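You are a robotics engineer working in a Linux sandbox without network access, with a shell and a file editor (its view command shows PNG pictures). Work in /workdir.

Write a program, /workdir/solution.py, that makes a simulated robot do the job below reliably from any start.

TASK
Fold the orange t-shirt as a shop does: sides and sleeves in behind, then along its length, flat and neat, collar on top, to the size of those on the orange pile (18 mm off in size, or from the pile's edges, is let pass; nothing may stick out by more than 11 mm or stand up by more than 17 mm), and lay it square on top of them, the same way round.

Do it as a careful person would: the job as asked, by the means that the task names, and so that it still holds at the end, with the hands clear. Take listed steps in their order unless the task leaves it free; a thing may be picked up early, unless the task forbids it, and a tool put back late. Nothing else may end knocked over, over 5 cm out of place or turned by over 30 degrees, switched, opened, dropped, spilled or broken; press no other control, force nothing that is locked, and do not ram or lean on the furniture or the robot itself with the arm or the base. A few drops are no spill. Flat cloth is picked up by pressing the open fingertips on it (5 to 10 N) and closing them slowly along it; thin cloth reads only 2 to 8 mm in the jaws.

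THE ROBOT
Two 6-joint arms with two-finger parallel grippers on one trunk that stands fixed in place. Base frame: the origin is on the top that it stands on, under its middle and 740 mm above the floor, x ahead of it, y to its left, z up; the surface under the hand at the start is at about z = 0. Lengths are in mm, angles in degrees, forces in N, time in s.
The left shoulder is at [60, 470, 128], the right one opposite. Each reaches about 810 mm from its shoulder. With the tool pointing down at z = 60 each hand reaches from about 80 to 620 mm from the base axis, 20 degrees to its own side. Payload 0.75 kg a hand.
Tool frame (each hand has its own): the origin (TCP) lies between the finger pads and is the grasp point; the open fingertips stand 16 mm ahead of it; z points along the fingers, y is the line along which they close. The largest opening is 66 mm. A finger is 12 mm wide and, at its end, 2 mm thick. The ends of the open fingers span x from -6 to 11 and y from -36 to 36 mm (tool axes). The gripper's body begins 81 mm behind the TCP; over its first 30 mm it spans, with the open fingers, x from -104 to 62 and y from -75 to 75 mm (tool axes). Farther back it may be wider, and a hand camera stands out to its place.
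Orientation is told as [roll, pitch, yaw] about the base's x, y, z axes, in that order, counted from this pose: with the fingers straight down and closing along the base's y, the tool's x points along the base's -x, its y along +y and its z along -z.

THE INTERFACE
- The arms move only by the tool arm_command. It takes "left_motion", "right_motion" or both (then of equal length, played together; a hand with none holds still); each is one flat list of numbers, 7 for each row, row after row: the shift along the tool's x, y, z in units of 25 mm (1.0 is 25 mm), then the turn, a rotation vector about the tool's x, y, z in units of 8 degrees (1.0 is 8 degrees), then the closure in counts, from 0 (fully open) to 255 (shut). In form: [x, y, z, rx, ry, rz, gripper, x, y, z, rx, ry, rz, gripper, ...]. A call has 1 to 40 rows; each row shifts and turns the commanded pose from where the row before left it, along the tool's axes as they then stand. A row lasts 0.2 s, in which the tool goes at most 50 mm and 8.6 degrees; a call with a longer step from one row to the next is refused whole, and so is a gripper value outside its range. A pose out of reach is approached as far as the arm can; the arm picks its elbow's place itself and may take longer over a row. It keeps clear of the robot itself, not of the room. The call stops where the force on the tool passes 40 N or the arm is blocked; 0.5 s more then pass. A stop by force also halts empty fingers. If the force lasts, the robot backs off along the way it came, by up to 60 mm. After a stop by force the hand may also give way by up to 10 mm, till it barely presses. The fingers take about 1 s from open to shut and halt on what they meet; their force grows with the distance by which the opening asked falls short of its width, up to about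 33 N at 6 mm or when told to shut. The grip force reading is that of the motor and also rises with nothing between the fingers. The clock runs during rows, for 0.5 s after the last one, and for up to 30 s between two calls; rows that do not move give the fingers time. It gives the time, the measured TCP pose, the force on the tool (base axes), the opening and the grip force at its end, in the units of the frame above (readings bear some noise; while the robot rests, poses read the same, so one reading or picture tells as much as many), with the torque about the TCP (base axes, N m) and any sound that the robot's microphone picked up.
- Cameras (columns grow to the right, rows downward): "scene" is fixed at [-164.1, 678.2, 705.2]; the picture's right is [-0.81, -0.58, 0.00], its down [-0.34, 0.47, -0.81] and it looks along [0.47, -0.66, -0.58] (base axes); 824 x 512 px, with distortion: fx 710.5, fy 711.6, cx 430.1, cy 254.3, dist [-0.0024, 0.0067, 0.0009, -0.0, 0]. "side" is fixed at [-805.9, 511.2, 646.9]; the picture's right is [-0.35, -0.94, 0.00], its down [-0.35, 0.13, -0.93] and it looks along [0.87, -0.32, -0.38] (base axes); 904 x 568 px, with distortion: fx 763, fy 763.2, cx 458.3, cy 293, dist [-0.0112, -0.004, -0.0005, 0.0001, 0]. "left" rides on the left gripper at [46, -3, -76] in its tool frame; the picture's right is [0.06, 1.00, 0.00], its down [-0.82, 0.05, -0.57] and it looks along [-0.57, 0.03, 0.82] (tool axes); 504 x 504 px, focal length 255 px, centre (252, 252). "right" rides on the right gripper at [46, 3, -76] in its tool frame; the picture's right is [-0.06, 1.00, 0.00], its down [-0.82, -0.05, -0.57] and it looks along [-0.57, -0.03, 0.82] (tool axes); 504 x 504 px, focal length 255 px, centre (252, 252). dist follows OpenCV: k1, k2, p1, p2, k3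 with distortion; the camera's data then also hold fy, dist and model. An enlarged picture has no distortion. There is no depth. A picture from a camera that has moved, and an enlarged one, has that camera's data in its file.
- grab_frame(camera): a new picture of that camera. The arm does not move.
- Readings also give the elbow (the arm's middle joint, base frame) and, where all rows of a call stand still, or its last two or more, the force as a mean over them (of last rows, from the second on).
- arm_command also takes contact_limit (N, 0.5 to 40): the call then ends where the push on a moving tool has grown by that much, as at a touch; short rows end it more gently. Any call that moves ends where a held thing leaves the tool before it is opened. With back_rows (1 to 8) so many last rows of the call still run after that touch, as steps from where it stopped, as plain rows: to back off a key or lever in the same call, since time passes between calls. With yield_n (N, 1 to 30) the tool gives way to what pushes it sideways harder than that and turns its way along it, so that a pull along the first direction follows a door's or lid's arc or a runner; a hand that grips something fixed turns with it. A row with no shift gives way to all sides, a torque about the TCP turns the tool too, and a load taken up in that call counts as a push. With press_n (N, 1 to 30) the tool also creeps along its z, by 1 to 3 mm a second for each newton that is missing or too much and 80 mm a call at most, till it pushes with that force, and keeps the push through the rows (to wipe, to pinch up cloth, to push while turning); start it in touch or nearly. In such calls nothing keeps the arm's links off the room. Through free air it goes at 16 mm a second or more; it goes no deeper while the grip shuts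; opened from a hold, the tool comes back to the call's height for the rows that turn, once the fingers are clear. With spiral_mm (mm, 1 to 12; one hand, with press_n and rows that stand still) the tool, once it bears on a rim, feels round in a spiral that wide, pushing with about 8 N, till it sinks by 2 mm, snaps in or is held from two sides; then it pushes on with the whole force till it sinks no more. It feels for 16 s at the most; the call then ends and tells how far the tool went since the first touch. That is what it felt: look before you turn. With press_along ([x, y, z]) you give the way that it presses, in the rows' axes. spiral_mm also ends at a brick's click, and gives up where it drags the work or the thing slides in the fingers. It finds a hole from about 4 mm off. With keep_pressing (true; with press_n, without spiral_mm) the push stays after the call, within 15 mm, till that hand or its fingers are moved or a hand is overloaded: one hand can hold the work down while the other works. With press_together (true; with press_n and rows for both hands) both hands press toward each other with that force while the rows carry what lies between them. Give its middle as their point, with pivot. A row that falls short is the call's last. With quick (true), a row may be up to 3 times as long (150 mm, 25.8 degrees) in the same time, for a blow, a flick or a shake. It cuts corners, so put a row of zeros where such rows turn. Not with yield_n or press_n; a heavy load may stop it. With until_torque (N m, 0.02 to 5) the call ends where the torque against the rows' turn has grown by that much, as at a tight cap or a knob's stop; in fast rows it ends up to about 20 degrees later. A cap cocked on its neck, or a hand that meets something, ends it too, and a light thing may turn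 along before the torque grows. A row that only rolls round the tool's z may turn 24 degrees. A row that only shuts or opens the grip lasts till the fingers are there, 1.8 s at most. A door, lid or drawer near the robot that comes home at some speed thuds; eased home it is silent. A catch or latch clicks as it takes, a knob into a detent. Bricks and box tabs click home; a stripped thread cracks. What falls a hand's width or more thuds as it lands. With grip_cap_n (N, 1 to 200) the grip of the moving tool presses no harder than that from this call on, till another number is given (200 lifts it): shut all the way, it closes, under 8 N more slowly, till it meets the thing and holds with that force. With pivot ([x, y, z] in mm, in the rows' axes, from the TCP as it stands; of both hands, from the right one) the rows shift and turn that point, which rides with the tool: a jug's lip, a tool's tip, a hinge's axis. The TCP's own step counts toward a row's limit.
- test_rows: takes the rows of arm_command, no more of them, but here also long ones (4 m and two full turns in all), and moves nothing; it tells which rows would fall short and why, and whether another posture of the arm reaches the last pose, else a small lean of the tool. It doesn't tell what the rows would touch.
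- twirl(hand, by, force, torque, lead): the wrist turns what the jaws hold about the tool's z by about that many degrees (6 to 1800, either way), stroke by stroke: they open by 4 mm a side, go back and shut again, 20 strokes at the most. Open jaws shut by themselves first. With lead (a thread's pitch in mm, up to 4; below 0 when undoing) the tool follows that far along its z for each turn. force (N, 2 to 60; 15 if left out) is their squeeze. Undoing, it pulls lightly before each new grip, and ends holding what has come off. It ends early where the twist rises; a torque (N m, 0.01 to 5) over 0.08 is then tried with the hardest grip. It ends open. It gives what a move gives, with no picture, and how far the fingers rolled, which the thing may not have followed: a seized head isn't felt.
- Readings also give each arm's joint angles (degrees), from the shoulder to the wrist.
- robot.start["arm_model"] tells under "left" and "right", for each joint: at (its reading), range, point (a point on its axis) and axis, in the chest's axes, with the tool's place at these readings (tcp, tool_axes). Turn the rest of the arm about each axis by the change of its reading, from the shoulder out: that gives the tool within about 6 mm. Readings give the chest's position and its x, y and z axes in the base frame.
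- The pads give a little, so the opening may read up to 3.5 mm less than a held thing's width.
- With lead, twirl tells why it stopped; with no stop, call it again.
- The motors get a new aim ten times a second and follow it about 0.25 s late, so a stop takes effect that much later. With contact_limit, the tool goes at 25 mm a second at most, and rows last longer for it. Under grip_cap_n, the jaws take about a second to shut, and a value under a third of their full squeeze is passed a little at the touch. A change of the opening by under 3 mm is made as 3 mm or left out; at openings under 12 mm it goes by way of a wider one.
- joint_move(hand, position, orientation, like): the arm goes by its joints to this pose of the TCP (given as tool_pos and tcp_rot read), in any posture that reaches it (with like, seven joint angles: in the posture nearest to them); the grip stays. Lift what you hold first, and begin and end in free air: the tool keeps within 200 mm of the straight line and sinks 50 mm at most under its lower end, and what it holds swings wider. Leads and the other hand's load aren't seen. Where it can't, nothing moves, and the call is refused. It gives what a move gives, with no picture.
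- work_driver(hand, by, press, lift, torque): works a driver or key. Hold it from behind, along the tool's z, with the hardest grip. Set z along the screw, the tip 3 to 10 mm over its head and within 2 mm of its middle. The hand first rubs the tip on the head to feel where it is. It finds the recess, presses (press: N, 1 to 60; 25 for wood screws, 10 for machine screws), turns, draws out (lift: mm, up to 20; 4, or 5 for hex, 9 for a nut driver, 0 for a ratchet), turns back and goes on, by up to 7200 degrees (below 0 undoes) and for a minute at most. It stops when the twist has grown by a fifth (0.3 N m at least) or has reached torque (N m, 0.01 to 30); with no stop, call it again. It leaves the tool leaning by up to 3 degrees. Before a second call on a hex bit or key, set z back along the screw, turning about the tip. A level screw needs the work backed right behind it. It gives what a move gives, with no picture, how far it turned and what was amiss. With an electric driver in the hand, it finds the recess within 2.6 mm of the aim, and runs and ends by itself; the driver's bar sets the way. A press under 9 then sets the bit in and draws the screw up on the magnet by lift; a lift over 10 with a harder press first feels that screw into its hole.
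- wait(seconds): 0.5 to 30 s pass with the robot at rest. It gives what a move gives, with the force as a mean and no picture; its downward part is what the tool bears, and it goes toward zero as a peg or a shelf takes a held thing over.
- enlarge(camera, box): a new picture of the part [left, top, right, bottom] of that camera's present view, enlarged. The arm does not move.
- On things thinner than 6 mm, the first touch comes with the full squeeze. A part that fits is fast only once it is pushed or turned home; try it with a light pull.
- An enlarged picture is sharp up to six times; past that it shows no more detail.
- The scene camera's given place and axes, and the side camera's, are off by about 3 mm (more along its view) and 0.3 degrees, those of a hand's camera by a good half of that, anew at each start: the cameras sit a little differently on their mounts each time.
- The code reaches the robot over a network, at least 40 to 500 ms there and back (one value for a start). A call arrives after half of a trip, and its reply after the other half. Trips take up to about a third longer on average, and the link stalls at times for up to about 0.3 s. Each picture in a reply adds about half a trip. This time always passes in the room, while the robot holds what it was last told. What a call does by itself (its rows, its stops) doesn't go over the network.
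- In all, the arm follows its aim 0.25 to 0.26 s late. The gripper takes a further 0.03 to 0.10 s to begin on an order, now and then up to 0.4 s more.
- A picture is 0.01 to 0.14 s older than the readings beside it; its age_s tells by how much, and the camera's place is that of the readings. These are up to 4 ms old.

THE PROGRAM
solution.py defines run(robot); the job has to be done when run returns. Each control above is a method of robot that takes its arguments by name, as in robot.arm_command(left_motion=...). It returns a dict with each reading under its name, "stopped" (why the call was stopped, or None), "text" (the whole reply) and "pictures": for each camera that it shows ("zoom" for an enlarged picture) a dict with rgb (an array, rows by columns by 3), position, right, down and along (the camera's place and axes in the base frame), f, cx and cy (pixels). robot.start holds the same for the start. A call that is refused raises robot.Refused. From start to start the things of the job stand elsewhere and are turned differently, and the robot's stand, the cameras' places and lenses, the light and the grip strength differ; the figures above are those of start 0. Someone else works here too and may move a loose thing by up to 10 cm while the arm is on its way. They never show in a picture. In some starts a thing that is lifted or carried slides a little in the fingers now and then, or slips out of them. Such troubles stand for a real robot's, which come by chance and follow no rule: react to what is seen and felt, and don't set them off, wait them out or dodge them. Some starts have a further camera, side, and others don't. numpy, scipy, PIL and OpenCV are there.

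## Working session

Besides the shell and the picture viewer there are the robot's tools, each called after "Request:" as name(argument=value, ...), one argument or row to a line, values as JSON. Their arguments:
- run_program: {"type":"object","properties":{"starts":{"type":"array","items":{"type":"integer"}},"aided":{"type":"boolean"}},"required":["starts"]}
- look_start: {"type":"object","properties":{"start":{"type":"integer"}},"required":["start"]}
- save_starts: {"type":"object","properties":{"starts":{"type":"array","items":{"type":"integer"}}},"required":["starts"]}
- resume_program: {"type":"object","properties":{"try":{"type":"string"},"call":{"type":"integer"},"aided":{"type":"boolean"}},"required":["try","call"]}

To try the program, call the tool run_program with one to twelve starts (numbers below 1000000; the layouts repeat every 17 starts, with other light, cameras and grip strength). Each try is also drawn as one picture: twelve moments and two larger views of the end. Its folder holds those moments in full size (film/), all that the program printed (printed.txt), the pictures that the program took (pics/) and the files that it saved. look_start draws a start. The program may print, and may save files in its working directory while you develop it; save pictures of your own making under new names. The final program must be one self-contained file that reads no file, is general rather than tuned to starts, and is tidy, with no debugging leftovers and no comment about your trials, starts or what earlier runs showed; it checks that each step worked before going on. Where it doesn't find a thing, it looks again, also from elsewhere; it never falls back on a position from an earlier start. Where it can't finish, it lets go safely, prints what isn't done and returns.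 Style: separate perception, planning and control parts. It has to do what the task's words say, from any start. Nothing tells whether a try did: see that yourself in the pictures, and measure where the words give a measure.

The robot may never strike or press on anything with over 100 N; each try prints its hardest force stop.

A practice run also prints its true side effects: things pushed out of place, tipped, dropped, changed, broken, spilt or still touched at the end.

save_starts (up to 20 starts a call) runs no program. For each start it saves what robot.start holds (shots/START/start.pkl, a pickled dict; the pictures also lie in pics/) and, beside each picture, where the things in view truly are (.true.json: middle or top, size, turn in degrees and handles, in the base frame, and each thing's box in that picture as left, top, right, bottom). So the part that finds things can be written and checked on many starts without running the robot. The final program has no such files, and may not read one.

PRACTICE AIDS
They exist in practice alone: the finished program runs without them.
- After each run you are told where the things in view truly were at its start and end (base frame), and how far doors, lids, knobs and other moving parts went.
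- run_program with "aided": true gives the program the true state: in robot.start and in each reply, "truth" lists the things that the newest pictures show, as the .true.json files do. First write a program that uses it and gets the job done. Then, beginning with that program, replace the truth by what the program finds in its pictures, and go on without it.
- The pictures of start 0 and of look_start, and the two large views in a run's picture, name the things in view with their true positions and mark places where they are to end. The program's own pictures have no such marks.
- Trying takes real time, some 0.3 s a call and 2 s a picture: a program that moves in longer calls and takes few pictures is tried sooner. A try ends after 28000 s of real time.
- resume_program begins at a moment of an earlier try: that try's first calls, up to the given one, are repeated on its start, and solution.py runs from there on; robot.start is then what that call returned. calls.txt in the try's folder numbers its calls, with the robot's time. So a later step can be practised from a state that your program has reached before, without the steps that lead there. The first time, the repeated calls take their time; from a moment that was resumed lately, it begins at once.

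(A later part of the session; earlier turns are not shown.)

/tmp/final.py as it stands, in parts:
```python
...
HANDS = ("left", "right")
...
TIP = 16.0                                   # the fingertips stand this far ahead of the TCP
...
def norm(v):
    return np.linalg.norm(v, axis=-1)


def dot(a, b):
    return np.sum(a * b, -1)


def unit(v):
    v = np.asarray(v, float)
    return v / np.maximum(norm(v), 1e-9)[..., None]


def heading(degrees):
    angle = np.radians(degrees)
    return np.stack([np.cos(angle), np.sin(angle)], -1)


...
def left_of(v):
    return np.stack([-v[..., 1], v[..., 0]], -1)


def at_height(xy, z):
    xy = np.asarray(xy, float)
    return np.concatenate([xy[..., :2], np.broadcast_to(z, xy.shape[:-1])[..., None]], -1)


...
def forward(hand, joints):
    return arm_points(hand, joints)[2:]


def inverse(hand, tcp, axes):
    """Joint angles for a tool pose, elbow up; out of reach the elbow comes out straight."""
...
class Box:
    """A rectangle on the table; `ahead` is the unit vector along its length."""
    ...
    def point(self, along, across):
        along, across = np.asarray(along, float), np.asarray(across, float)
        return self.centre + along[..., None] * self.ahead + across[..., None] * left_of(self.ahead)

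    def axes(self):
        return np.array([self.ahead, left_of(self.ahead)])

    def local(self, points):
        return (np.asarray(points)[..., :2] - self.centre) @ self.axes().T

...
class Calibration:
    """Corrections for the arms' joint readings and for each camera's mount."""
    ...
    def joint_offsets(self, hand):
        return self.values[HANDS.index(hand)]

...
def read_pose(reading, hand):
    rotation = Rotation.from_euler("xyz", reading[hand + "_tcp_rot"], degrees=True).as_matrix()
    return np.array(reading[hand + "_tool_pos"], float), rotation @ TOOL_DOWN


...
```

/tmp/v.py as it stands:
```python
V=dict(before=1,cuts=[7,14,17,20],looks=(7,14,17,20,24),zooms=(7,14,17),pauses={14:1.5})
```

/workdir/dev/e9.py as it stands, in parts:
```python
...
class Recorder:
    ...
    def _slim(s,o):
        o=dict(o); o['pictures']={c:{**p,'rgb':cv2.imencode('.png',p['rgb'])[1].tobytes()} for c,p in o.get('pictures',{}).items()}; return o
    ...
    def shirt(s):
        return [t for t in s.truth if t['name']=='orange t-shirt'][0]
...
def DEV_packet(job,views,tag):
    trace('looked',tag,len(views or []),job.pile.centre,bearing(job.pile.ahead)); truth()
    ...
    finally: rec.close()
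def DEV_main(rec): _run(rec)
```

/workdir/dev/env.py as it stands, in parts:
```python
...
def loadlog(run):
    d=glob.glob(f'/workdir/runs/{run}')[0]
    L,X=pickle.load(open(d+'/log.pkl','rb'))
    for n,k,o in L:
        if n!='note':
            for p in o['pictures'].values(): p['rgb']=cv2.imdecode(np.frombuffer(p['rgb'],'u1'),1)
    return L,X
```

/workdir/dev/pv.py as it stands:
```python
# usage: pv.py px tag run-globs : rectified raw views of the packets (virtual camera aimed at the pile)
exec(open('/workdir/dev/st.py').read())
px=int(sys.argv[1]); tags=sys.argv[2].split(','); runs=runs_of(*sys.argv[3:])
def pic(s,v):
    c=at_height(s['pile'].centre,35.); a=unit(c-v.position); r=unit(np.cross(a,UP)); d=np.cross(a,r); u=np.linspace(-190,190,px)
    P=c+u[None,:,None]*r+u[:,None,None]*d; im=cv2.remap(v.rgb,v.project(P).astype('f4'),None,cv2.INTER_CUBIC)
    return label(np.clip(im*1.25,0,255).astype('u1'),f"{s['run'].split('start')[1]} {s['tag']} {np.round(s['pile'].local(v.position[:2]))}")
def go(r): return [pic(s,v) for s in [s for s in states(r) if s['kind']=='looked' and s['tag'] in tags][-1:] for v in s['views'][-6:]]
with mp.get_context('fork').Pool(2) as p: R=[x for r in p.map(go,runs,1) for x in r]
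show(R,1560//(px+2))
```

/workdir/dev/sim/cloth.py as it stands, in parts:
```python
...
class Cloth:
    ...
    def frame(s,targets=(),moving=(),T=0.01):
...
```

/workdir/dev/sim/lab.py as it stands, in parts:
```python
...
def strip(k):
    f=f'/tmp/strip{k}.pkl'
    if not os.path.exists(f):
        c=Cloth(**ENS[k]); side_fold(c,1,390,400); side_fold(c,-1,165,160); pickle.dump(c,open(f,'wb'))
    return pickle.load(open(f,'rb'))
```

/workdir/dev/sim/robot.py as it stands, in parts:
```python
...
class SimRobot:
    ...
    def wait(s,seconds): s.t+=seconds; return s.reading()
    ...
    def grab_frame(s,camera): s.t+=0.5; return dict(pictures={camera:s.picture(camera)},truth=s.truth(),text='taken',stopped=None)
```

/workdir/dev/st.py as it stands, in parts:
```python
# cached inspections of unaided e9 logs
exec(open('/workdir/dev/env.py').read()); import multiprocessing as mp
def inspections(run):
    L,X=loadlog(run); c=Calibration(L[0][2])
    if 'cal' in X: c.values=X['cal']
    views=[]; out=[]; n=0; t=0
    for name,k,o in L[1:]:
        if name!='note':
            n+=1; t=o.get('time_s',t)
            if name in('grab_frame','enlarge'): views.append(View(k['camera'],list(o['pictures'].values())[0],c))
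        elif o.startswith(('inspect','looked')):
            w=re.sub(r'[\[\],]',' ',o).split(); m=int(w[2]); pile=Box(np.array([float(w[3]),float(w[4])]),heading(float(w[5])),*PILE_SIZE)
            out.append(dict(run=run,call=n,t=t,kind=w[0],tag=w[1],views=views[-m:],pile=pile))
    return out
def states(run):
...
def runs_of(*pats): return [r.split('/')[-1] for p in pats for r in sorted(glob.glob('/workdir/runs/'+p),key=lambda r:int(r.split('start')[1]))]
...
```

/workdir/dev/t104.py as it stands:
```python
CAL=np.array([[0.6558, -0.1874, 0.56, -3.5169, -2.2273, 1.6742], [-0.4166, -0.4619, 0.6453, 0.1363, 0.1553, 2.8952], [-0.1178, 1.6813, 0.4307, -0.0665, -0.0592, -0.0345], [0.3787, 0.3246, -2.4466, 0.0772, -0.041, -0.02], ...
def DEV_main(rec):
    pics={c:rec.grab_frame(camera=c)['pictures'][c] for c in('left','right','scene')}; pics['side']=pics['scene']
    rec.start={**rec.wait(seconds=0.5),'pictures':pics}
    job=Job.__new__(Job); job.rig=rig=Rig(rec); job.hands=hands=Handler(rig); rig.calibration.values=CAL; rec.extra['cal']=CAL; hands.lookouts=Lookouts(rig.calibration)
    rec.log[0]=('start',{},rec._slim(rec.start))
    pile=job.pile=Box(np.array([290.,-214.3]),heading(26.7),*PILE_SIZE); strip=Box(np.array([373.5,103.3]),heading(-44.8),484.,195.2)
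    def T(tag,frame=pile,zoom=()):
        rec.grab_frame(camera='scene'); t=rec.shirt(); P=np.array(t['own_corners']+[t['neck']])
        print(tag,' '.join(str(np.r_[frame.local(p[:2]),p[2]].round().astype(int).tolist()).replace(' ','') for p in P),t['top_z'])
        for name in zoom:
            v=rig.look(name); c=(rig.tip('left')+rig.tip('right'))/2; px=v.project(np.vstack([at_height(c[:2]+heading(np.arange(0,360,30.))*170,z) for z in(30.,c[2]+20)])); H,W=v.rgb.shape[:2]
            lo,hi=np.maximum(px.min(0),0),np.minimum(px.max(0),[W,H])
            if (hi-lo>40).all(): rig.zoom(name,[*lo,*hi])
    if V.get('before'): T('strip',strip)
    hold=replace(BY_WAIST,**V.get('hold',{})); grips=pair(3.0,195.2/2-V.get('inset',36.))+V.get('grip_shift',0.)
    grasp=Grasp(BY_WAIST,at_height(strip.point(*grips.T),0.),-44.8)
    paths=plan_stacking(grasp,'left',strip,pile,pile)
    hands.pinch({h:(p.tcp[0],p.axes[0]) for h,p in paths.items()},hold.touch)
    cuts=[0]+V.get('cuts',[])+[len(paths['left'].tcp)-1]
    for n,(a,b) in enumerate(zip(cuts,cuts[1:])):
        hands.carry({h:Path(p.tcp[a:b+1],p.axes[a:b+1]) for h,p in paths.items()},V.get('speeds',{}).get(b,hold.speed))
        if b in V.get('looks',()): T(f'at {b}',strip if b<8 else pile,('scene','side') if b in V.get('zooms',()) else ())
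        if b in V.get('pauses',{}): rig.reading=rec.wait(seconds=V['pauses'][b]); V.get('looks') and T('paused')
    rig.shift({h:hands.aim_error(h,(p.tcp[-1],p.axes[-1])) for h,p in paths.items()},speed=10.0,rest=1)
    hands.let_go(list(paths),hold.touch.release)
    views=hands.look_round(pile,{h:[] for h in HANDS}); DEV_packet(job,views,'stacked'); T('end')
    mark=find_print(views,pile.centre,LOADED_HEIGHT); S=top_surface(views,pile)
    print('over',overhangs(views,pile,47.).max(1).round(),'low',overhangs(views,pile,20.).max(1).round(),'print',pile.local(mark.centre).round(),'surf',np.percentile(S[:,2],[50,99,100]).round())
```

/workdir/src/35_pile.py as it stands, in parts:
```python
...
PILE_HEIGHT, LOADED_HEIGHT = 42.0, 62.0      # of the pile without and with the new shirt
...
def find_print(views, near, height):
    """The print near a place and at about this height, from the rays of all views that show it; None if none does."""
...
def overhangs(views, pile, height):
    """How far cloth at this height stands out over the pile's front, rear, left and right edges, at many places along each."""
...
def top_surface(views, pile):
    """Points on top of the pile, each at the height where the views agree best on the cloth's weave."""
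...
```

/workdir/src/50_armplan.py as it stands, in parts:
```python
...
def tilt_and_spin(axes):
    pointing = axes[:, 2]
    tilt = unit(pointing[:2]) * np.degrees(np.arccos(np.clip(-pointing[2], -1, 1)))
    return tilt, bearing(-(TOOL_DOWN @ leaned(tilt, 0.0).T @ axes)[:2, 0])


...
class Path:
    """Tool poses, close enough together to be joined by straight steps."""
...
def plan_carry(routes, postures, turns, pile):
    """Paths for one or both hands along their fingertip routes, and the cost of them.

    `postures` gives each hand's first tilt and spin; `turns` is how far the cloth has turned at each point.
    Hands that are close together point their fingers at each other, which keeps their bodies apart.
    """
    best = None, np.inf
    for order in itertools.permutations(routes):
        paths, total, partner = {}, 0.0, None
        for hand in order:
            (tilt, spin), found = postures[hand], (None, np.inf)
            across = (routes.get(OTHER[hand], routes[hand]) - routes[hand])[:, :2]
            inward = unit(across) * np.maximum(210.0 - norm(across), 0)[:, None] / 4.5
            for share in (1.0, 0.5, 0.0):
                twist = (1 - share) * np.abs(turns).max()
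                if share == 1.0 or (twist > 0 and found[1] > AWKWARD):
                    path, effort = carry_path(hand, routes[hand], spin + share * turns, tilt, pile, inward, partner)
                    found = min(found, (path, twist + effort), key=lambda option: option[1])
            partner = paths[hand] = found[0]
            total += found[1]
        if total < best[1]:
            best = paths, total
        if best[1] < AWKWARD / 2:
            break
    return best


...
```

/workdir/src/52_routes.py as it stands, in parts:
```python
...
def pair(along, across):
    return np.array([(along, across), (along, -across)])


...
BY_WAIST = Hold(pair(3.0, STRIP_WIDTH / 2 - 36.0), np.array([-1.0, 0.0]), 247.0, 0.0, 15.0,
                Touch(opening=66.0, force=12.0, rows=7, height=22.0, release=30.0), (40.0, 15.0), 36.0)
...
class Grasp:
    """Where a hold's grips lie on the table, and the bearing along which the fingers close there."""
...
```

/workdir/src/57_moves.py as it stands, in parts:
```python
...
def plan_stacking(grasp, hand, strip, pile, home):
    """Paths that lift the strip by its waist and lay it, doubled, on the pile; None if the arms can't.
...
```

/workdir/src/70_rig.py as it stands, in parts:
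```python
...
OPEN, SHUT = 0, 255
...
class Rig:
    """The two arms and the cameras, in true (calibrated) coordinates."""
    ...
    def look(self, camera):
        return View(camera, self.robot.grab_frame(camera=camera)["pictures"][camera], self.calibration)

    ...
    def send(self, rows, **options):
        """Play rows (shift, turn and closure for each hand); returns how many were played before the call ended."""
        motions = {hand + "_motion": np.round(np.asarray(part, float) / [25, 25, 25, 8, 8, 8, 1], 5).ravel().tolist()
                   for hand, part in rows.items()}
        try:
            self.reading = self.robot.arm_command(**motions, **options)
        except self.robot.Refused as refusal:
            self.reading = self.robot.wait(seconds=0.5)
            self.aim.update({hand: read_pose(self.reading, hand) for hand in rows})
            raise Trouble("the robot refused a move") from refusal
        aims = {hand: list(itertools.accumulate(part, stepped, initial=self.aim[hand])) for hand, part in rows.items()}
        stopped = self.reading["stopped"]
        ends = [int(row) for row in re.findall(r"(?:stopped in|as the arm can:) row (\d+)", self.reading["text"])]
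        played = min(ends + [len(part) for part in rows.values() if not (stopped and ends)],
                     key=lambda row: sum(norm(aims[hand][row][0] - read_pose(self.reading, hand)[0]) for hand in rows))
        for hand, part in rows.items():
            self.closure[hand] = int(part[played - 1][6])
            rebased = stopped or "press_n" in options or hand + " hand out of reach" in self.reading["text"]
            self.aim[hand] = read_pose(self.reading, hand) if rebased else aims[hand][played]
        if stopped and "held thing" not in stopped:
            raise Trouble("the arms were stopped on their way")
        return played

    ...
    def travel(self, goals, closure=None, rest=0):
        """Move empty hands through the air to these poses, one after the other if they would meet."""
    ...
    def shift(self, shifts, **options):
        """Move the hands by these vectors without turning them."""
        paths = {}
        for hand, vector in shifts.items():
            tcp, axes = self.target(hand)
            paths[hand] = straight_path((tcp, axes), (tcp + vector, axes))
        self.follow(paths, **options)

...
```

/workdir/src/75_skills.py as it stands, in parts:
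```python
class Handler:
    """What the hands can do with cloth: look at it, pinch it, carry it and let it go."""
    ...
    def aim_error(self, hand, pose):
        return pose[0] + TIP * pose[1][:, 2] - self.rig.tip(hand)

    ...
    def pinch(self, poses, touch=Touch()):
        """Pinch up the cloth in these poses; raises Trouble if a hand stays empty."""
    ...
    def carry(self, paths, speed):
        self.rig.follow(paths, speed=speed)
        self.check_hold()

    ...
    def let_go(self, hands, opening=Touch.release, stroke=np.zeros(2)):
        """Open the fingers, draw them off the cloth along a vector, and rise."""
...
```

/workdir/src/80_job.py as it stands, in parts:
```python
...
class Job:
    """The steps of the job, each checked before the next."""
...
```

View /tmp/a.png

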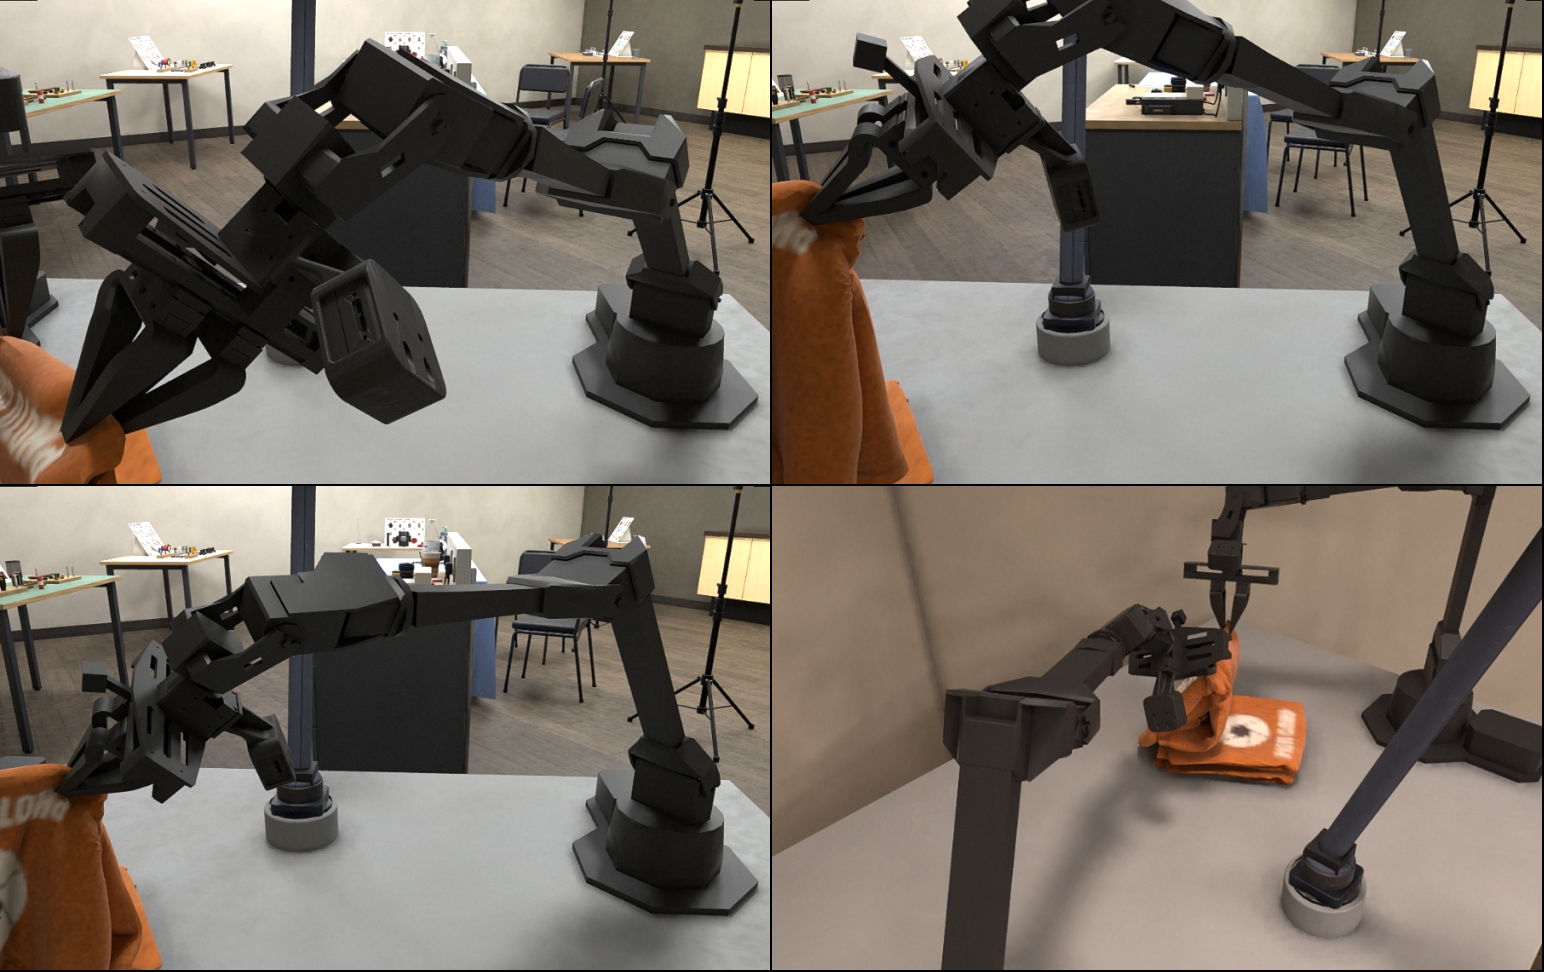

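```bash
cd /workdir; cat > dev/mk104.py <<'EOF'
# usage: mk104.py "dict(...)" : builds a stacking trial with the paths planned here
exec(open('/workdir/dev/env.py').read())
V=eval(sys.argv[1]); L,X=loadlog('026_start104')
pile=Box(np.array([290.,-214.3]),heading(26.7),*PILE_SIZE); strip=Box(np.array([373.5,103.3]),heading(-44.8),484.,195.2)
if 'inward' in V: exec(open('/workdir/src/50_armplan.py').read().replace('np.maximum(210.0 - norm(across), 0)[:, None] / 4.5',str(V['inward'])))
if 'code' in V: exec(V['code'])
grasp=Grasp(BY_WAIST,at_height(strip.point(*(pair(3.0,195.2/2-V.get('inset',36.))+V.get('grip_shift',0.)).T),0.),-44.8)
paths=plan_stacking(grasp,'left',strip,pile,pile)
tips={h:p.tcp+TIP*p.axes[:,:,2] for h,p in paths.items()}; a=unit((tips['right']-tips['left'])[:,:2])
for h,s in(('left',1),('right',-1)):
    t=np.array([tilt_and_spin(x)[0] for x in paths[h].axes]); print(h,'in',(s*dot(t,a)).round().astype(int)[::2],'ahead',dot(t,left_of(a)).round().astype(int)[::2])
open('/tmp/v.py','w').write(f'''
V={ {k:v for k,v in V.items() if k!='code'} }; CAL=np.array({X['cal'].round(4).tolist()})
PATHS={{h:Path(np.array(a),np.array(b)) for h,(a,b) in { {h:(p.tcp.round(2).tolist(),p.axes.round(6).tolist()) for h,p in paths.items()} }.items()}}
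'''+'''
def DEV_main(rec):
    pics={c:rec.grab_frame(camera=c)['pictures'][c] for c in('left','right')}; pics['side']=pics['scene']=pics['left']
    rec.start={**rec.wait(seconds=0.5),'pictures':pics}
    job=Job.__new__(Job); job.rig=rig=Rig(rec); job.hands=hands=Handler.__new__(Handler); hands.rig=rig; hands.holding=set(); rig.calibration.values=CAL; rec.extra['cal']=CAL
    rec.log[0]=('start',{},rec._slim(rec.start)); paths=PATHS
    pile=job.pile=Box(np.array([290.,-214.3]),heading(26.7),*PILE_SIZE)
    def T(tag,frame=pile):
        rec.grab_frame(camera='scene'); t=rec.shirt(); P=np.array(t['own_corners']+[t['neck']])
        print(tag,' '.join(str(np.r_[frame.local(p[:2]),p[2]].round().astype(int).tolist()).replace(' ','') for p in P),t['top_z'])
    hold=BY_WAIST; touch=replace(hold.touch,**V.get('touch',{}))
    hands.pinch({h:(p.tcp[0],p.axes[0]) for h,p in paths.items()},touch)
    cuts=[0]+V.get('cuts',[])+[len(paths['left'].tcp)-1]
    for n,(a,b) in enumerate(zip(cuts,cuts[1:])):
        hands.carry({h:Path(p.tcp[a:b+1],p.axes[a:b+1]) for h,p in paths.items()},V.get('speeds',{}).get(b,hold.speed))
        if b!=cuts[-1]: T(f'at {b}')
    rig.shift({h:hands.aim_error(h,(p.tcp[-1],p.axes[-1])) for h,p in paths.items()},speed=10.0,rest=1)
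    hands.let_go(list(paths),touch.release)
    views=[]
    for goals in LOOKS: rig.travel({h:forward(h,np.array(j)) for h,j in goals.items()},closure={h:OPEN for h in HANDS},rest=1); views+=[rig.look(h) for h in HANDS]
    DEV_packet(job,views,'stacked'); T('end')
''')
L,X=loadlog('027_start104'); c=Calibration(L[0][2]); c.values=X['cal']; J=[]
for i,(n,k,o) in enumerate(L):
    if n=='grab_frame' and k['camera']=='left' and L[i-1][0]=='arm_command': J.append({h:(inverse(h,*read_pose(L[i-1][2],h))+c.joint_offsets(h)).round(2).tolist() for h in HANDS})
open('/tmp/v.py','a').write(f'LOOKS={J[-3:-1]}\n'); os.system('dev/build.sh dev/e9.py /tmp/v.py')
EOF
cat > dev/meas.py <<'EOF'
exec(open('/workdir/dev/st.py').read())
for r in runs_of(*sys.argv[1:]):
    for s in states(r):
        if s['kind']=='looked':
            v,pile=s['views'],s['pile']; mark=find_print(v,pile.centre,LOADED_HEIGHT); S=top_surface(v,pile)
            print(r,s['tag'],'over',overhangs(v,pile,47.).max(1).round(),'low',overhangs(v,pile,20.).max(1).round(),'print',mark and pile.local(mark.centre).round(),'surf',np.percentile(S[:,2],[50,99,100]).round() if len(S) else 0)
EOF
export OMP_NUM_THREADS=1; python3 dev/mk104.py "dict()"; python3 dev/mk104.py "dict(inward=48.,cuts=[14])"
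```

```text
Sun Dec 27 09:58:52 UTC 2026
left in [15 17 17 16 21 44 55 53 49 47 46 38 31] ahead [  0   7  18  36  47  34   4 -12 -19 -23 -26 -36 -40]
right in [15 19 21 21 23 25 18 10 13 17 17 17 17] ahead [ 0 -1  0  0  0  8 19 19  7  0  0  0  0]
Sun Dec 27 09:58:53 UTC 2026
left in [15 26 35 38 44 60 61 60 60 60 55 44 38] ahead [  0   6  18  37  48  26  -4 -14 -14 -14 -20 -30 -41]
right in [15 30 41 42 44 47 44 45 49 50 50 50 50] ahead [  0  -2  -9 -10  -9   1  10  12   3   0   0   0   0]
```

```bash
cd /workdir; ls; wc -l src/*; cat dev/mk104.py
```

```text
dev
pics
runs
shots
solution.py
src
src_021
start0
    26 src/00_head.py
   195 src/10_geometry.py
   210 src/20_camera.py
    85 src/30_map.py
   197 src/35_pile.py
   233 src/40_shirt.py
    99 src/45_folded.py
   293 src/50_armplan.py
   170 src/52_routes.py
   271 src/55_site.py
    92 src/57_moves.py
   148 src/70_rig.py
   148 src/75_skills.py
   398 src/80_job.py
  2565 total
# usage: mk104.py "dict(...)" : builds a stacking trial with the paths planned here
exec(open('/workdir/dev/env.py').read())
V=eval(sys.argv[1]); L,X=loadlog('026_start104')
pile=Box(np.array([290.,-214.3]),heading(26.7),*PILE_SIZE); strip=Box(np.array([373.5,103.3]),heading(-44.8),484.,195.2)
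if 'inward' in V: exec(open('/workdir/src/50_armplan.py').read().replace('np.maximum(210.0 - norm(across), 0)[:, None] / 4.5',str(V['inward'])))
if 'code' in V: exec(V['code'])
grasp=Grasp(BY_WAIST,at_height(strip.point(*(pair(3.0,195.2/2-V.get('inset',36.))+V.get('grip_shift',0.)).T),0.),-44.8)
paths=plan_stacking(grasp,'left',strip,pile,pile)
tips={h:p.tcp+TIP*p.axes[:,:,2] for h,p in paths.items()}; a=unit((tips['right']-tips['left'])[:,:2])
for h,s in(('left',1),('right',-1)):
    t=np.array([tilt_and_spin(x)[0] for x in paths[h].axes]); print(h,'in',(s*dot(t,a)).round().astype(int)[::2],'ahead',dot(t,left_of(a)).round().astype(int)[::2])
open('/tmp/v.py','w').write(f'''
V={ {k:v for k,v in V.items() if k!='code'} }; CAL=np.array({X['cal'].round(4).tolist()})
PATHS={{h:Path(np.array(a),np.array(b)) for h,(a,b) in { {h:(p.tcp.round(2).tolist(),p.axes.round(6).tolist()) for h,p in paths.items()} }.items()}}
'''+'''
def DEV_main(rec):
    pics={c:rec.grab_frame(camera=c)['pictures'][c] for c in('left','right')}; pics['side']=pics['scene']=pics['left']
    rec.start={**rec.wait(seconds=0.5),'pictures':pics}
    job=Job.__new__(Job); job.rig=rig=Rig(rec); job.hands=hands=Handler.__new__(Handler); hands.rig=rig; hands.holding=set(); rig.calibration.values=CAL; rec.extra['cal']=CAL
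    rec.log[0]=('start',{},rec._slim(rec.start)); paths=PATHS
    pile=job.pile=Box(np.array([290.,-214.3]),heading(26.7),*PILE_SIZE)
    def T(tag,frame=pile):
        rec.grab_frame(camera='scene'); t=rec.shirt(); P=np.array(t['own_corners']+[t['neck']])
        print(tag,' '.join(str(np.r_[frame.local(p[:2]),p[2]].round().astype(int).tolist()).replace(' ','') for p in P),t['top_z'])
    hold=BY_WAIST; touch=replace(hold.touch,**V.get('touch',{}))
    hands.pinch({h:(p.tcp[0],p.axes[0]) for h,p in paths.items()},touch)
    cuts=[0]+V.get('cuts',[])+[len(paths['left'].tcp)-1]
    for n,(a,b) in enumerate(zip(cuts,cuts[1:])):
        hands.carry({h:Path(p.tcp[a:b+1],p.axes[a:b+1]) for h,p in paths.items()},V.get('speeds',{}).get(b,hold.speed))
        if b!=cuts[-1]: T(f'at {b}')
    rig.shift({h:hands.aim_error(h,(p.tcp[-1],p.axes[-1])) for h,p in paths.items()},speed=10.0,rest=1)
    hands.let_go(list(paths),touch.release)
    views=[]
    for goals in LOOKS: rig.travel({h:forward(h,np.array(j)) for h,j in goals.items()},closure={h:OPEN for h in HANDS},rest=1); views+=[rig.look(h) for h in HANDS]
    DEV_packet(job,views,'stacked'); T('end')
''')
L,X=loadlog('027_start104'); c=Calibration(L[0][2]); c.values=X['cal']; J=[]
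for i,(n,k,o) in enumerate(L):
    if n=='grab_frame' and k['camera']=='left' and L[i-1][0]=='arm_command': J.append({h:(inverse(h,*read_pose(L[i-1][2],h))+c.joint_offsets(h)).round(2).tolist() for h in HANDS})
open('/tmp/v.py','a').write(f'LOOKS={J[-3:-1]}\n'); os.system('dev/build.sh dev/e9.py /tmp/v.py')
```

Request:
resume_program(
  try="026_start104",
  call=162,
  aided=true,
)

```text
start 104: the program ran to its end; ended at 399 s after 21 calls; force stops 0; side effects: camp pile was pushed out of place; picture: runs/028_start104/film.png
truly, at the start (base frame, mm): orange t-shirt middle [209.0, 102.0, 30.0], its own corners (two of the hem, then the upper outer ends) [[133.0, 128.0, 2.0], [196.0, 74.0, 4.0], [191.0, 18.0, 1.0], [161.0, 195.0, 1.0]], the middle of its top edge [306.0, 70.0, 9.0], 18% lying open; folded orange t-shirt middle [143.0, -210.0, 31.0], turned -64.0 degrees; folded orange t-shirt middle [156.0, -212.0, 10.0], turned -67.0 degrees
truly, at the end (base frame, mm): orange t-shirt middle [285.0, -215.0, 55.0], its own corners (two of the hem, then the upper outer ends) [[361.0, -124.0, 48.0], [439.0, -218.0, 42.0], [323.0, -169.0, 65.0], [331.0, -195.0, 52.0]], the middle of its top edge [393.0, -175.0, 54.0], 28% lying open
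at 14 [162,37,94] [194,-50,77] [194,18,171] [186,-2,164] [223,-18,104] 338.0
end [104,49,48] [131,-70,42] [50,26,65] [45,-1,52] [110,-11,54] 80.0
real 274
```

```bash
cd /workdir; python3 dev/meas.py 027_start104 028_start104; python3 dev/pv.py 330 stacked 027_start104 028_start104; cat src/50_armplan.py | sed -n 1,293p
```

```text
027_start104 stacked over [-12.   1.  -1.  13.] low [-10.   0.   5.  27.] print [-16. -11.] surf [66. 78. 80.]
028_start104 stacked over [-3.  1.  4.  9.] low [-15.   3.   4.   7.] print [-11.  -7.] surf [68. 80. 80.]


# =============================================================================
# Planning: arm motions
# =============================================================================

# Spheres (x, y, z, radius) that cover a hand, in its tool frame.
HAND_SPHERES = np.array([(0, 0, -50, 32), (0, 50, -98, 30), (0, -50, -98, 30), (-74, 0, -112, 33),
                         (32, 0, -100, 30), (0, 0, -145, 45), (0, 0, -200, 45)], float)
ARM_RADII = np.r_[HAND_SPHERES[:, 3], [60.0] * 4]
# Spheres that cover the camera post between the arms and the arms' feet.
STAND_SPHERES = np.array([(0, 0, 10, 52), (0, 0, 70, 45)] + [(-0.2 * (z - 70), 0, z, 30) for z in range(120, 760, 40)]
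                         + [(60, side * 470, z, radius) for side in (1, -1) for z, radius in ((-30, 115), (80, 75), (160, 55))],
                         float)
AWKWARD, IMPOSSIBLE = 200.0, 1e4             # the costs of a path near the arms' limits, and of one beyond them
TILT_STEP = 7.5
TILTS = TILT_STEP * np.stack(np.mgrid[-18:19, -18:19], -1)


def hand_spheres(tcp, axes):
    return tcp[..., None, :] + HAND_SPHERES[:, :3] @ np.swapaxes(axes, -1, -2)


def sphere_gap(centres, radii, other_centres, other_radii):
    gaps = norm(centres[..., :, None, :] - other_centres[..., None, :, :]) - radii[:, None] - other_radii
    return gaps.min((-1, -2))


def clearance(tcp, axes, pile=None):
    """The gap between a hand's body and the table, the robot's stand or the pile."""
    centres, radii = hand_spheres(tcp, axes), HAND_SPHERES[:, 3]
    gap = np.minimum(sphere_gap(centres, radii, STAND_SPHERES[:, :3], STAND_SPHERES[:, 3]), (centres[..., 2] - radii)[..., 1:].min(-1))
    if pile is not None:
        beside, above = np.maximum(-depth_inside(pile.corners(), centres), 0.0), np.maximum(centres[..., 2] - PILE_HEIGHT, 0.0)
        gap = np.minimum(gap, (np.hypot(beside, above) - radii).min(-1) + 4.0)
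    return gap


def arm_spheres(hand, tcp, axes):
    """The middles of the spheres that cover a hand and its forearm."""
    elbow, wrist = arm_points(hand, inverse(hand, tcp, axes))[:2]
    forearm = wrist[..., None, :] + np.array([[0.2], [0.45], [0.7], [0.95]]) * (elbow - wrist)[..., None, :]
    return np.concatenate([hand_spheres(tcp, axes), forearm], -2)


def arms_gap(first, second):
    return sphere_gap(first, ARM_RADII, second, ARM_RADII)


def leaned(tilt, spin):
    """Tool axes: turned by `spin` about the vertical, then the fingers swung towards the `tilt` vector."""
    tilt = np.asarray(tilt, float)
    swing = from_rotvec(at_height(-left_of(tilt), 0.0).reshape(-1, 3)).reshape(tilt.shape[:-1] + (3, 3))
    return swing @ turn(2, spin) @ TOOL_DOWN


def fingertip_pose(point, tilt, spin):
    axes = leaned(tilt, spin)
    return point - TIP * axes[..., 2], axes


def tilt_and_spin(axes):
    pointing = axes[:, 2]
    tilt = unit(pointing[:2]) * np.degrees(np.arccos(np.clip(-pointing[2], -1, 1)))
    return tilt, bearing(-(TOOL_DOWN @ leaned(tilt, 0.0).T @ axes)[:2, 0])


@dataclass
class Path:
    """Tool poses, close enough together to be joined by straight steps."""
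    tcp: np.ndarray
    axes: np.ndarray

    def __add__(self, other):
        return Path(np.concatenate([self.tcp, other.tcp]), np.concatenate([self.axes, other.axes]))

    def at(self, index):
        """The poses at fractional indices."""
        low = np.clip(np.floor(index).astype(int), 0, len(self.tcp) - 2)
        part = (index - low)[:, None]
        twist = to_rotvec(np.swapaxes(self.axes[low], 1, 2) @ self.axes[low + 1])
        return Path(self.tcp[low] * (1 - part) + self.tcp[low + 1] * part, self.axes[low] @ from_rotvec(twist * part))

    def stretched(self, count):
        return self.at(np.linspace(0, len(self.tcp) - 1, count))

    def effort(self, speed, turning):
        """The rows that each step takes at these limits."""
        twist = to_rotvec(np.swapaxes(self.axes[:-1], 1, 2) @ self.axes[1:])
        return np.maximum(norm(np.diff(self.tcp, axis=0)) / speed, norm(twist) / turning)


def straight_path(*poses):
    return Path(np.array([pose[0] for pose in poses]), np.array([pose[1] for pose in poses]))


def wrist_reach(joints):
    """How far the wrist is out from the shoulder's upright axis."""
    return (UPPER_ARM * np.sin(np.radians(joints[..., 1] + ARM_KINK))
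            + FOREARM * np.sin(np.radians(joints[..., 1] + joints[..., 2])))


def free_path(hand, start, goal, floor=70.0):
    """A move through the air by the joints, raised where it would dip or graze the stand."""
    share = np.linspace(0.0, 1.0, 31)[:, None]
    first, last = inverse(hand, *start), inverse(hand, *goal)
    lowest = min(floor, start[0][2], goal[0][2]) - 2.0
    wanted = min(15.0, clearance(*start) - 1, clearance(*goal) - 1)
    best = None
    for draw_in in (0.0, 10.0, 20.0, 30.0, 45.0):
        joints = first + (last - first) * share + np.sin(np.pi * share) * [0, -draw_in, 0.4 * draw_in, 0, 0, 0]
        path = Path(*forward(hand, joints))
        slack = min(path.tcp[:, 2].min() - lowest, clearance(path.tcp, path.axes).min() - wanted,
                    wrist_reach(joints).min() - 60.0)
        if best is None or slack > best[0]:
            best = slack, path
        if slack >= 0:
            break
    return best[1]


def carry_path(hand, tips, spins, first_tilt, pile, wish=np.zeros(2), partner=None):
    """Tool poses that put the fingertips along `tips`, leaning no more than reach and room demand.

    Returns the path and its cost, which is above IMPOSSIBLE where some pose can't be had.
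    """
    count = len(tips)
    spins = np.broadcast_to(spins, (count,))
    axes = leaned(TILTS, 0.0) @ (TOOL_DOWN @ turn(2, spins) @ TOOL_DOWN)[:, None, None]
    tcp = tips[:, None, None] - TIP * axes[..., 2]
    slack = joint_slack(inverse(hand, tcp, axes))
    wish = np.broadcast_to(wish, (count, 2))
    cost = (norm(TILTS - wish[:, None, None]) / 45.0) ** 2 + 0.02 * np.maximum(10 - slack, 0) ** 2 + IMPOSSIBLE * (slack < 0)
    able = slack >= 0
    gap = np.zeros(slack.shape)
    gap[able] = clearance(tcp[able], axes[able], pile)
    if partner is not None:
        others = arm_spheres(OTHER[hand], partner.tcp, partner.axes)[np.nonzero(able)[0]]
        gap[able] = np.minimum(gap[able], arms_gap(arm_spheres(hand, tcp[able], axes[able]), others) - 2)
    cost += 0.02 * np.maximum(18 - gap, 0) ** 2 + IMPOSSIBLE * (gap < 0)
    cost[0] = 100.0 * norm(TILTS - first_tilt) ** 2
    cost[0] -= cost[0].min()
    near = np.mgrid[-2:3, -2:3]
    penalty = 0.12 * (near ** 2).sum(0) ** 1.5
    for k in range(1, count):
        cost[k] += ndimage.grey_erosion(cost[k - 1], structure=-penalty, mode="constant", cval=1e9)
    cell = np.array(np.unravel_index(cost[-1].argmin(), TILTS.shape[:2]))
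    total, chosen = cost[-1].min(), [TILTS[tuple(cell)]]
    for k in range(count - 2, -1, -1):
        around = np.pad(cost[k], 2, constant_values=1e9)[cell[0]:cell[0] + 5, cell[1]:cell[1] + 5] + penalty
        cell = cell + np.unravel_index(around.argmin(), (5, 5)) - 2
        chosen.append(TILTS[tuple(cell)])
    tilts = ndimage.gaussian_filter1d(np.array(chosen[::-1]), 1.0, axis=0, mode="nearest")
    tilts[0] = first_tilt
    axes = leaned(tilts, spins)
    tcp = tips - TIP * axes[..., 2]
    flips = np.abs(np.diff(inverse(hand, tcp, axes), axis=0)).max() > 100.0
    return Path(tcp, axes), total + IMPOSSIBLE * flips


def pinch_cost(hand, point, spin, lean, pile=None):
    """The cost of pinching so. Both fingertips must touch, so the hand can only lean across the line of closing."""
    axes = leaned(heading(spin) * lean[..., None], spin)
    tcp = point - TIP * axes[..., 2]
    joints = inverse(hand, tcp, axes)
    slack = np.minimum(joint_slack(joints), joint_slack(inverse(hand, tcp + 50 * UP, axes)))
    gap = np.zeros(slack.shape)
    gap[slack > 0] = clearance(tcp[slack > 0], np.broadcast_to(axes, tcp.shape + (3,))[slack > 0], pile)
    cost = ((lean / 25.0) ** 2 + (joints[..., 5] / 120.0) ** 2
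            + 0.02 * np.maximum(10 - slack, 0) ** 2 + 0.01 * np.maximum(18 - gap, 0) ** 2)
    return np.where(gap < 4, np.inf, cost)


@dataclass
class Pinch:
    """A place to pinch, and the bearing along which the fingers should close, give or take `leeway`."""
    point: np.ndarray
    closing: float
    leeway: float = 60.0

    def options(self, hand, pile, most=40):
        """Ways to set both fingertips down there, as arrays of costs, tilts and spins: one set for each way round the hand."""
        off, lean = (part.ravel() for part in np.meshgrid(
            np.linspace(-self.leeway, self.leeway, 2 * int(np.ceil(self.leeway / 7.5)) + 1), np.arange(-60.0, 61.0, TILT_STEP / 2)))
        if self.point[2] < PILE_HEIGHT and depth_inside(pile.corners(), self.point) > -28.0:
            return []
        sets = []
        for flip in (0.0, 180.0):
            spin = wrap(self.closing - 90.0 + off + flip)
            cost = pinch_cost(hand, self.point, spin, lean, pile) + (off / min(self.leeway, 30.0)) ** 2
            best = np.argsort(cost)[:min(np.isfinite(cost).sum(), most)]
            if len(best):
                sets.append((cost[best], heading(spin[best]) * lean[best, None], spin[best]))
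        return sorted(sets, key=lambda option: option[0][0])

    def cost(self, hand, pile):
        return min([costs[0] for costs, _, _ in self.options(hand, pile)], default=np.inf)

    def posture(self, hand, pile):
        """The best tilt and spin for one hand alone."""
        options = self.options(hand, pile)
        if not options:
            raise Trouble("the cloth is out of reach")
        return options[0][1][0], options[0][2][0]


def pinch_pairs(pinches, pile):
    """Postures in which both hands make their pinches clear of each other, as (cost, tilt and spin by hand), the best first."""
    pairs = []
    for sets in itertools.product(*(pinches[hand].options(hand, pile, 80) for hand in HANDS)):
        spheres = []
        for hand, (_, tilts, spins) in zip(HANDS, sets):
            axes = leaned(tilts, spins)
            spheres.append(arm_spheres(hand, pinches[hand].point - TIP * axes[..., 2], axes))
        gap = arms_gap(spheres[0][:, None], spheres[1])
        cost = sets[0][0][:, None] + sets[1][0] + 0.02 * np.maximum(26.0 - gap, 0) ** 2 + IMPOSSIBLE * (gap < 7.0)
        best = np.unravel_index(cost.argmin(), cost.shape)
        pairs.append((cost.min(), {hand: (tilts[k], spins[k]) for hand, (_, tilts, spins), k in zip(HANDS, sets, best)}))
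    return sorted(pairs, key=lambda option: option[0])


def plan_carry(routes, postures, turns, pile):
    """Paths for one or both hands along their fingertip routes, and the cost of them.

    `postures` gives each hand's first tilt and spin; `turns` is how far the cloth has turned at each point.
    Hands that are close together point their fingers at each other, which keeps their bodies apart.
    """
    best = None, np.inf
    for order in itertools.permutations(routes):
        paths, total, partner = {}, 0.0, None
        for hand in order:
            (tilt, spin), found = postures[hand], (None, np.inf)
            across = (routes.get(OTHER[hand], routes[hand]) - routes[hand])[:, :2]
            inward = unit(across) * np.maximum(210.0 - norm(across), 0)[:, None] / 4.5
            for share in (1.0, 0.5, 0.0):
                twist = (1 - share) * np.abs(turns).max()
                if share == 1.0 or (twist > 0 and found[1] > AWKWARD):
                    path, effort = carry_path(hand, routes[hand], spin + share * turns, tilt, pile, inward, partner)
                    found = min(found, (path, twist + effort), key=lambda option: option[1])
            partner = paths[hand] = found[0]
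            total += found[1]
        if total < best[1]:
            best = paths, total
        if best[1] < AWKWARD / 2:
            break
    return best


def plan_pinch_and_carry(pinches, routes, turns, pile):
    """The same from two pinches that are still to be made."""
    best = None, np.inf
    for cost, postures in pinch_pairs(pinches, pile):
        if cost < min(best[1], AWKWARD) and best[1] > AWKWARD / 5:
            paths, effort = plan_carry(routes, postures, turns, pile)
            best = min(best, (paths, cost + effort), key=lambda option: option[1])
    return best


class Lookouts:
    """A stock of arm postures from which a hand's camera looks down on the table."""

    def __init__(self, calibration):
        self.stock = {}
        random = np.random.default_rng(0)
        for hand in HANDS:
            joints = random.uniform([-72, -28, 38, -60, 25, -160], [72, 55, 140, 60, 118, 160], (120000, 6))
            _, wrist, tcp, axes = arm_points(hand, joints)
            keep = ((tcp[:, 0] > 120) & (tcp[:, 0] < 520) & (tcp[:, 2] > 170) & (axes[:, 2, 2] < -0.4)
                    & (SIDE[hand] * tcp[:, 1] > 120) & (SIDE[hand] * tcp[:, 1] < 460) & (SIDE[hand] * wrist[:, 1] > 120)
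                    & (wrist_reach(joints) > 140))
            joints, tcp, axes = joints[keep][:7000], tcp[keep][:7000], axes[keep][:7000]
            keep = clearance(tcp, axes) > 40
            self.stock[hand] = (joints[keep],) + calibration.camera_on_tool(hand, tcp[keep], axes[keep])

    def quality(self, hand, points, facing):
        """How well each posture sees each point: 0 is not at all, 1 is from the direction in which it faces."""
        _, position, axes = self.stock[hand]
        sight = points - position[:, None]
        local = sight @ axes
        pixels = np.clip(local[..., :2] / np.maximum(local[..., 2:], 1.0) * 255.0 + 252.0, 0, 503).astype(int)
        window = cv2.erode(HAND_WINDOW, np.ones((13, 13), np.uint8))
        distance = norm(sight)
        return window[pixels[..., 1], pixels[..., 0]] * (0.5 - 0.5 * dot(sight, facing) / distance) * (1 - distance / 5000)

    def choose(self, hand, points, facing, seen, now, avoid):
        """The posture that adds most to what is `seen` of the points, and what is seen with it."""
        joints, quality = self.stock[hand][0], self.quality(hand, points, facing)
        gain = np.maximum(quality, seen).mean(1) + 0.15 * quality.mean(1) - 1.5e-4 * np.abs(joints - now).max(1)
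        for other in avoid:
            gain -= 0.3 * np.exp(-(norm((joints - other) * [1.5, 1.5, 1, 1.5, 1, 0.5]) / 50.0) ** 2)
        best = gain.argmax()
        return joints[best], np.maximum(quality[best], seen)
```

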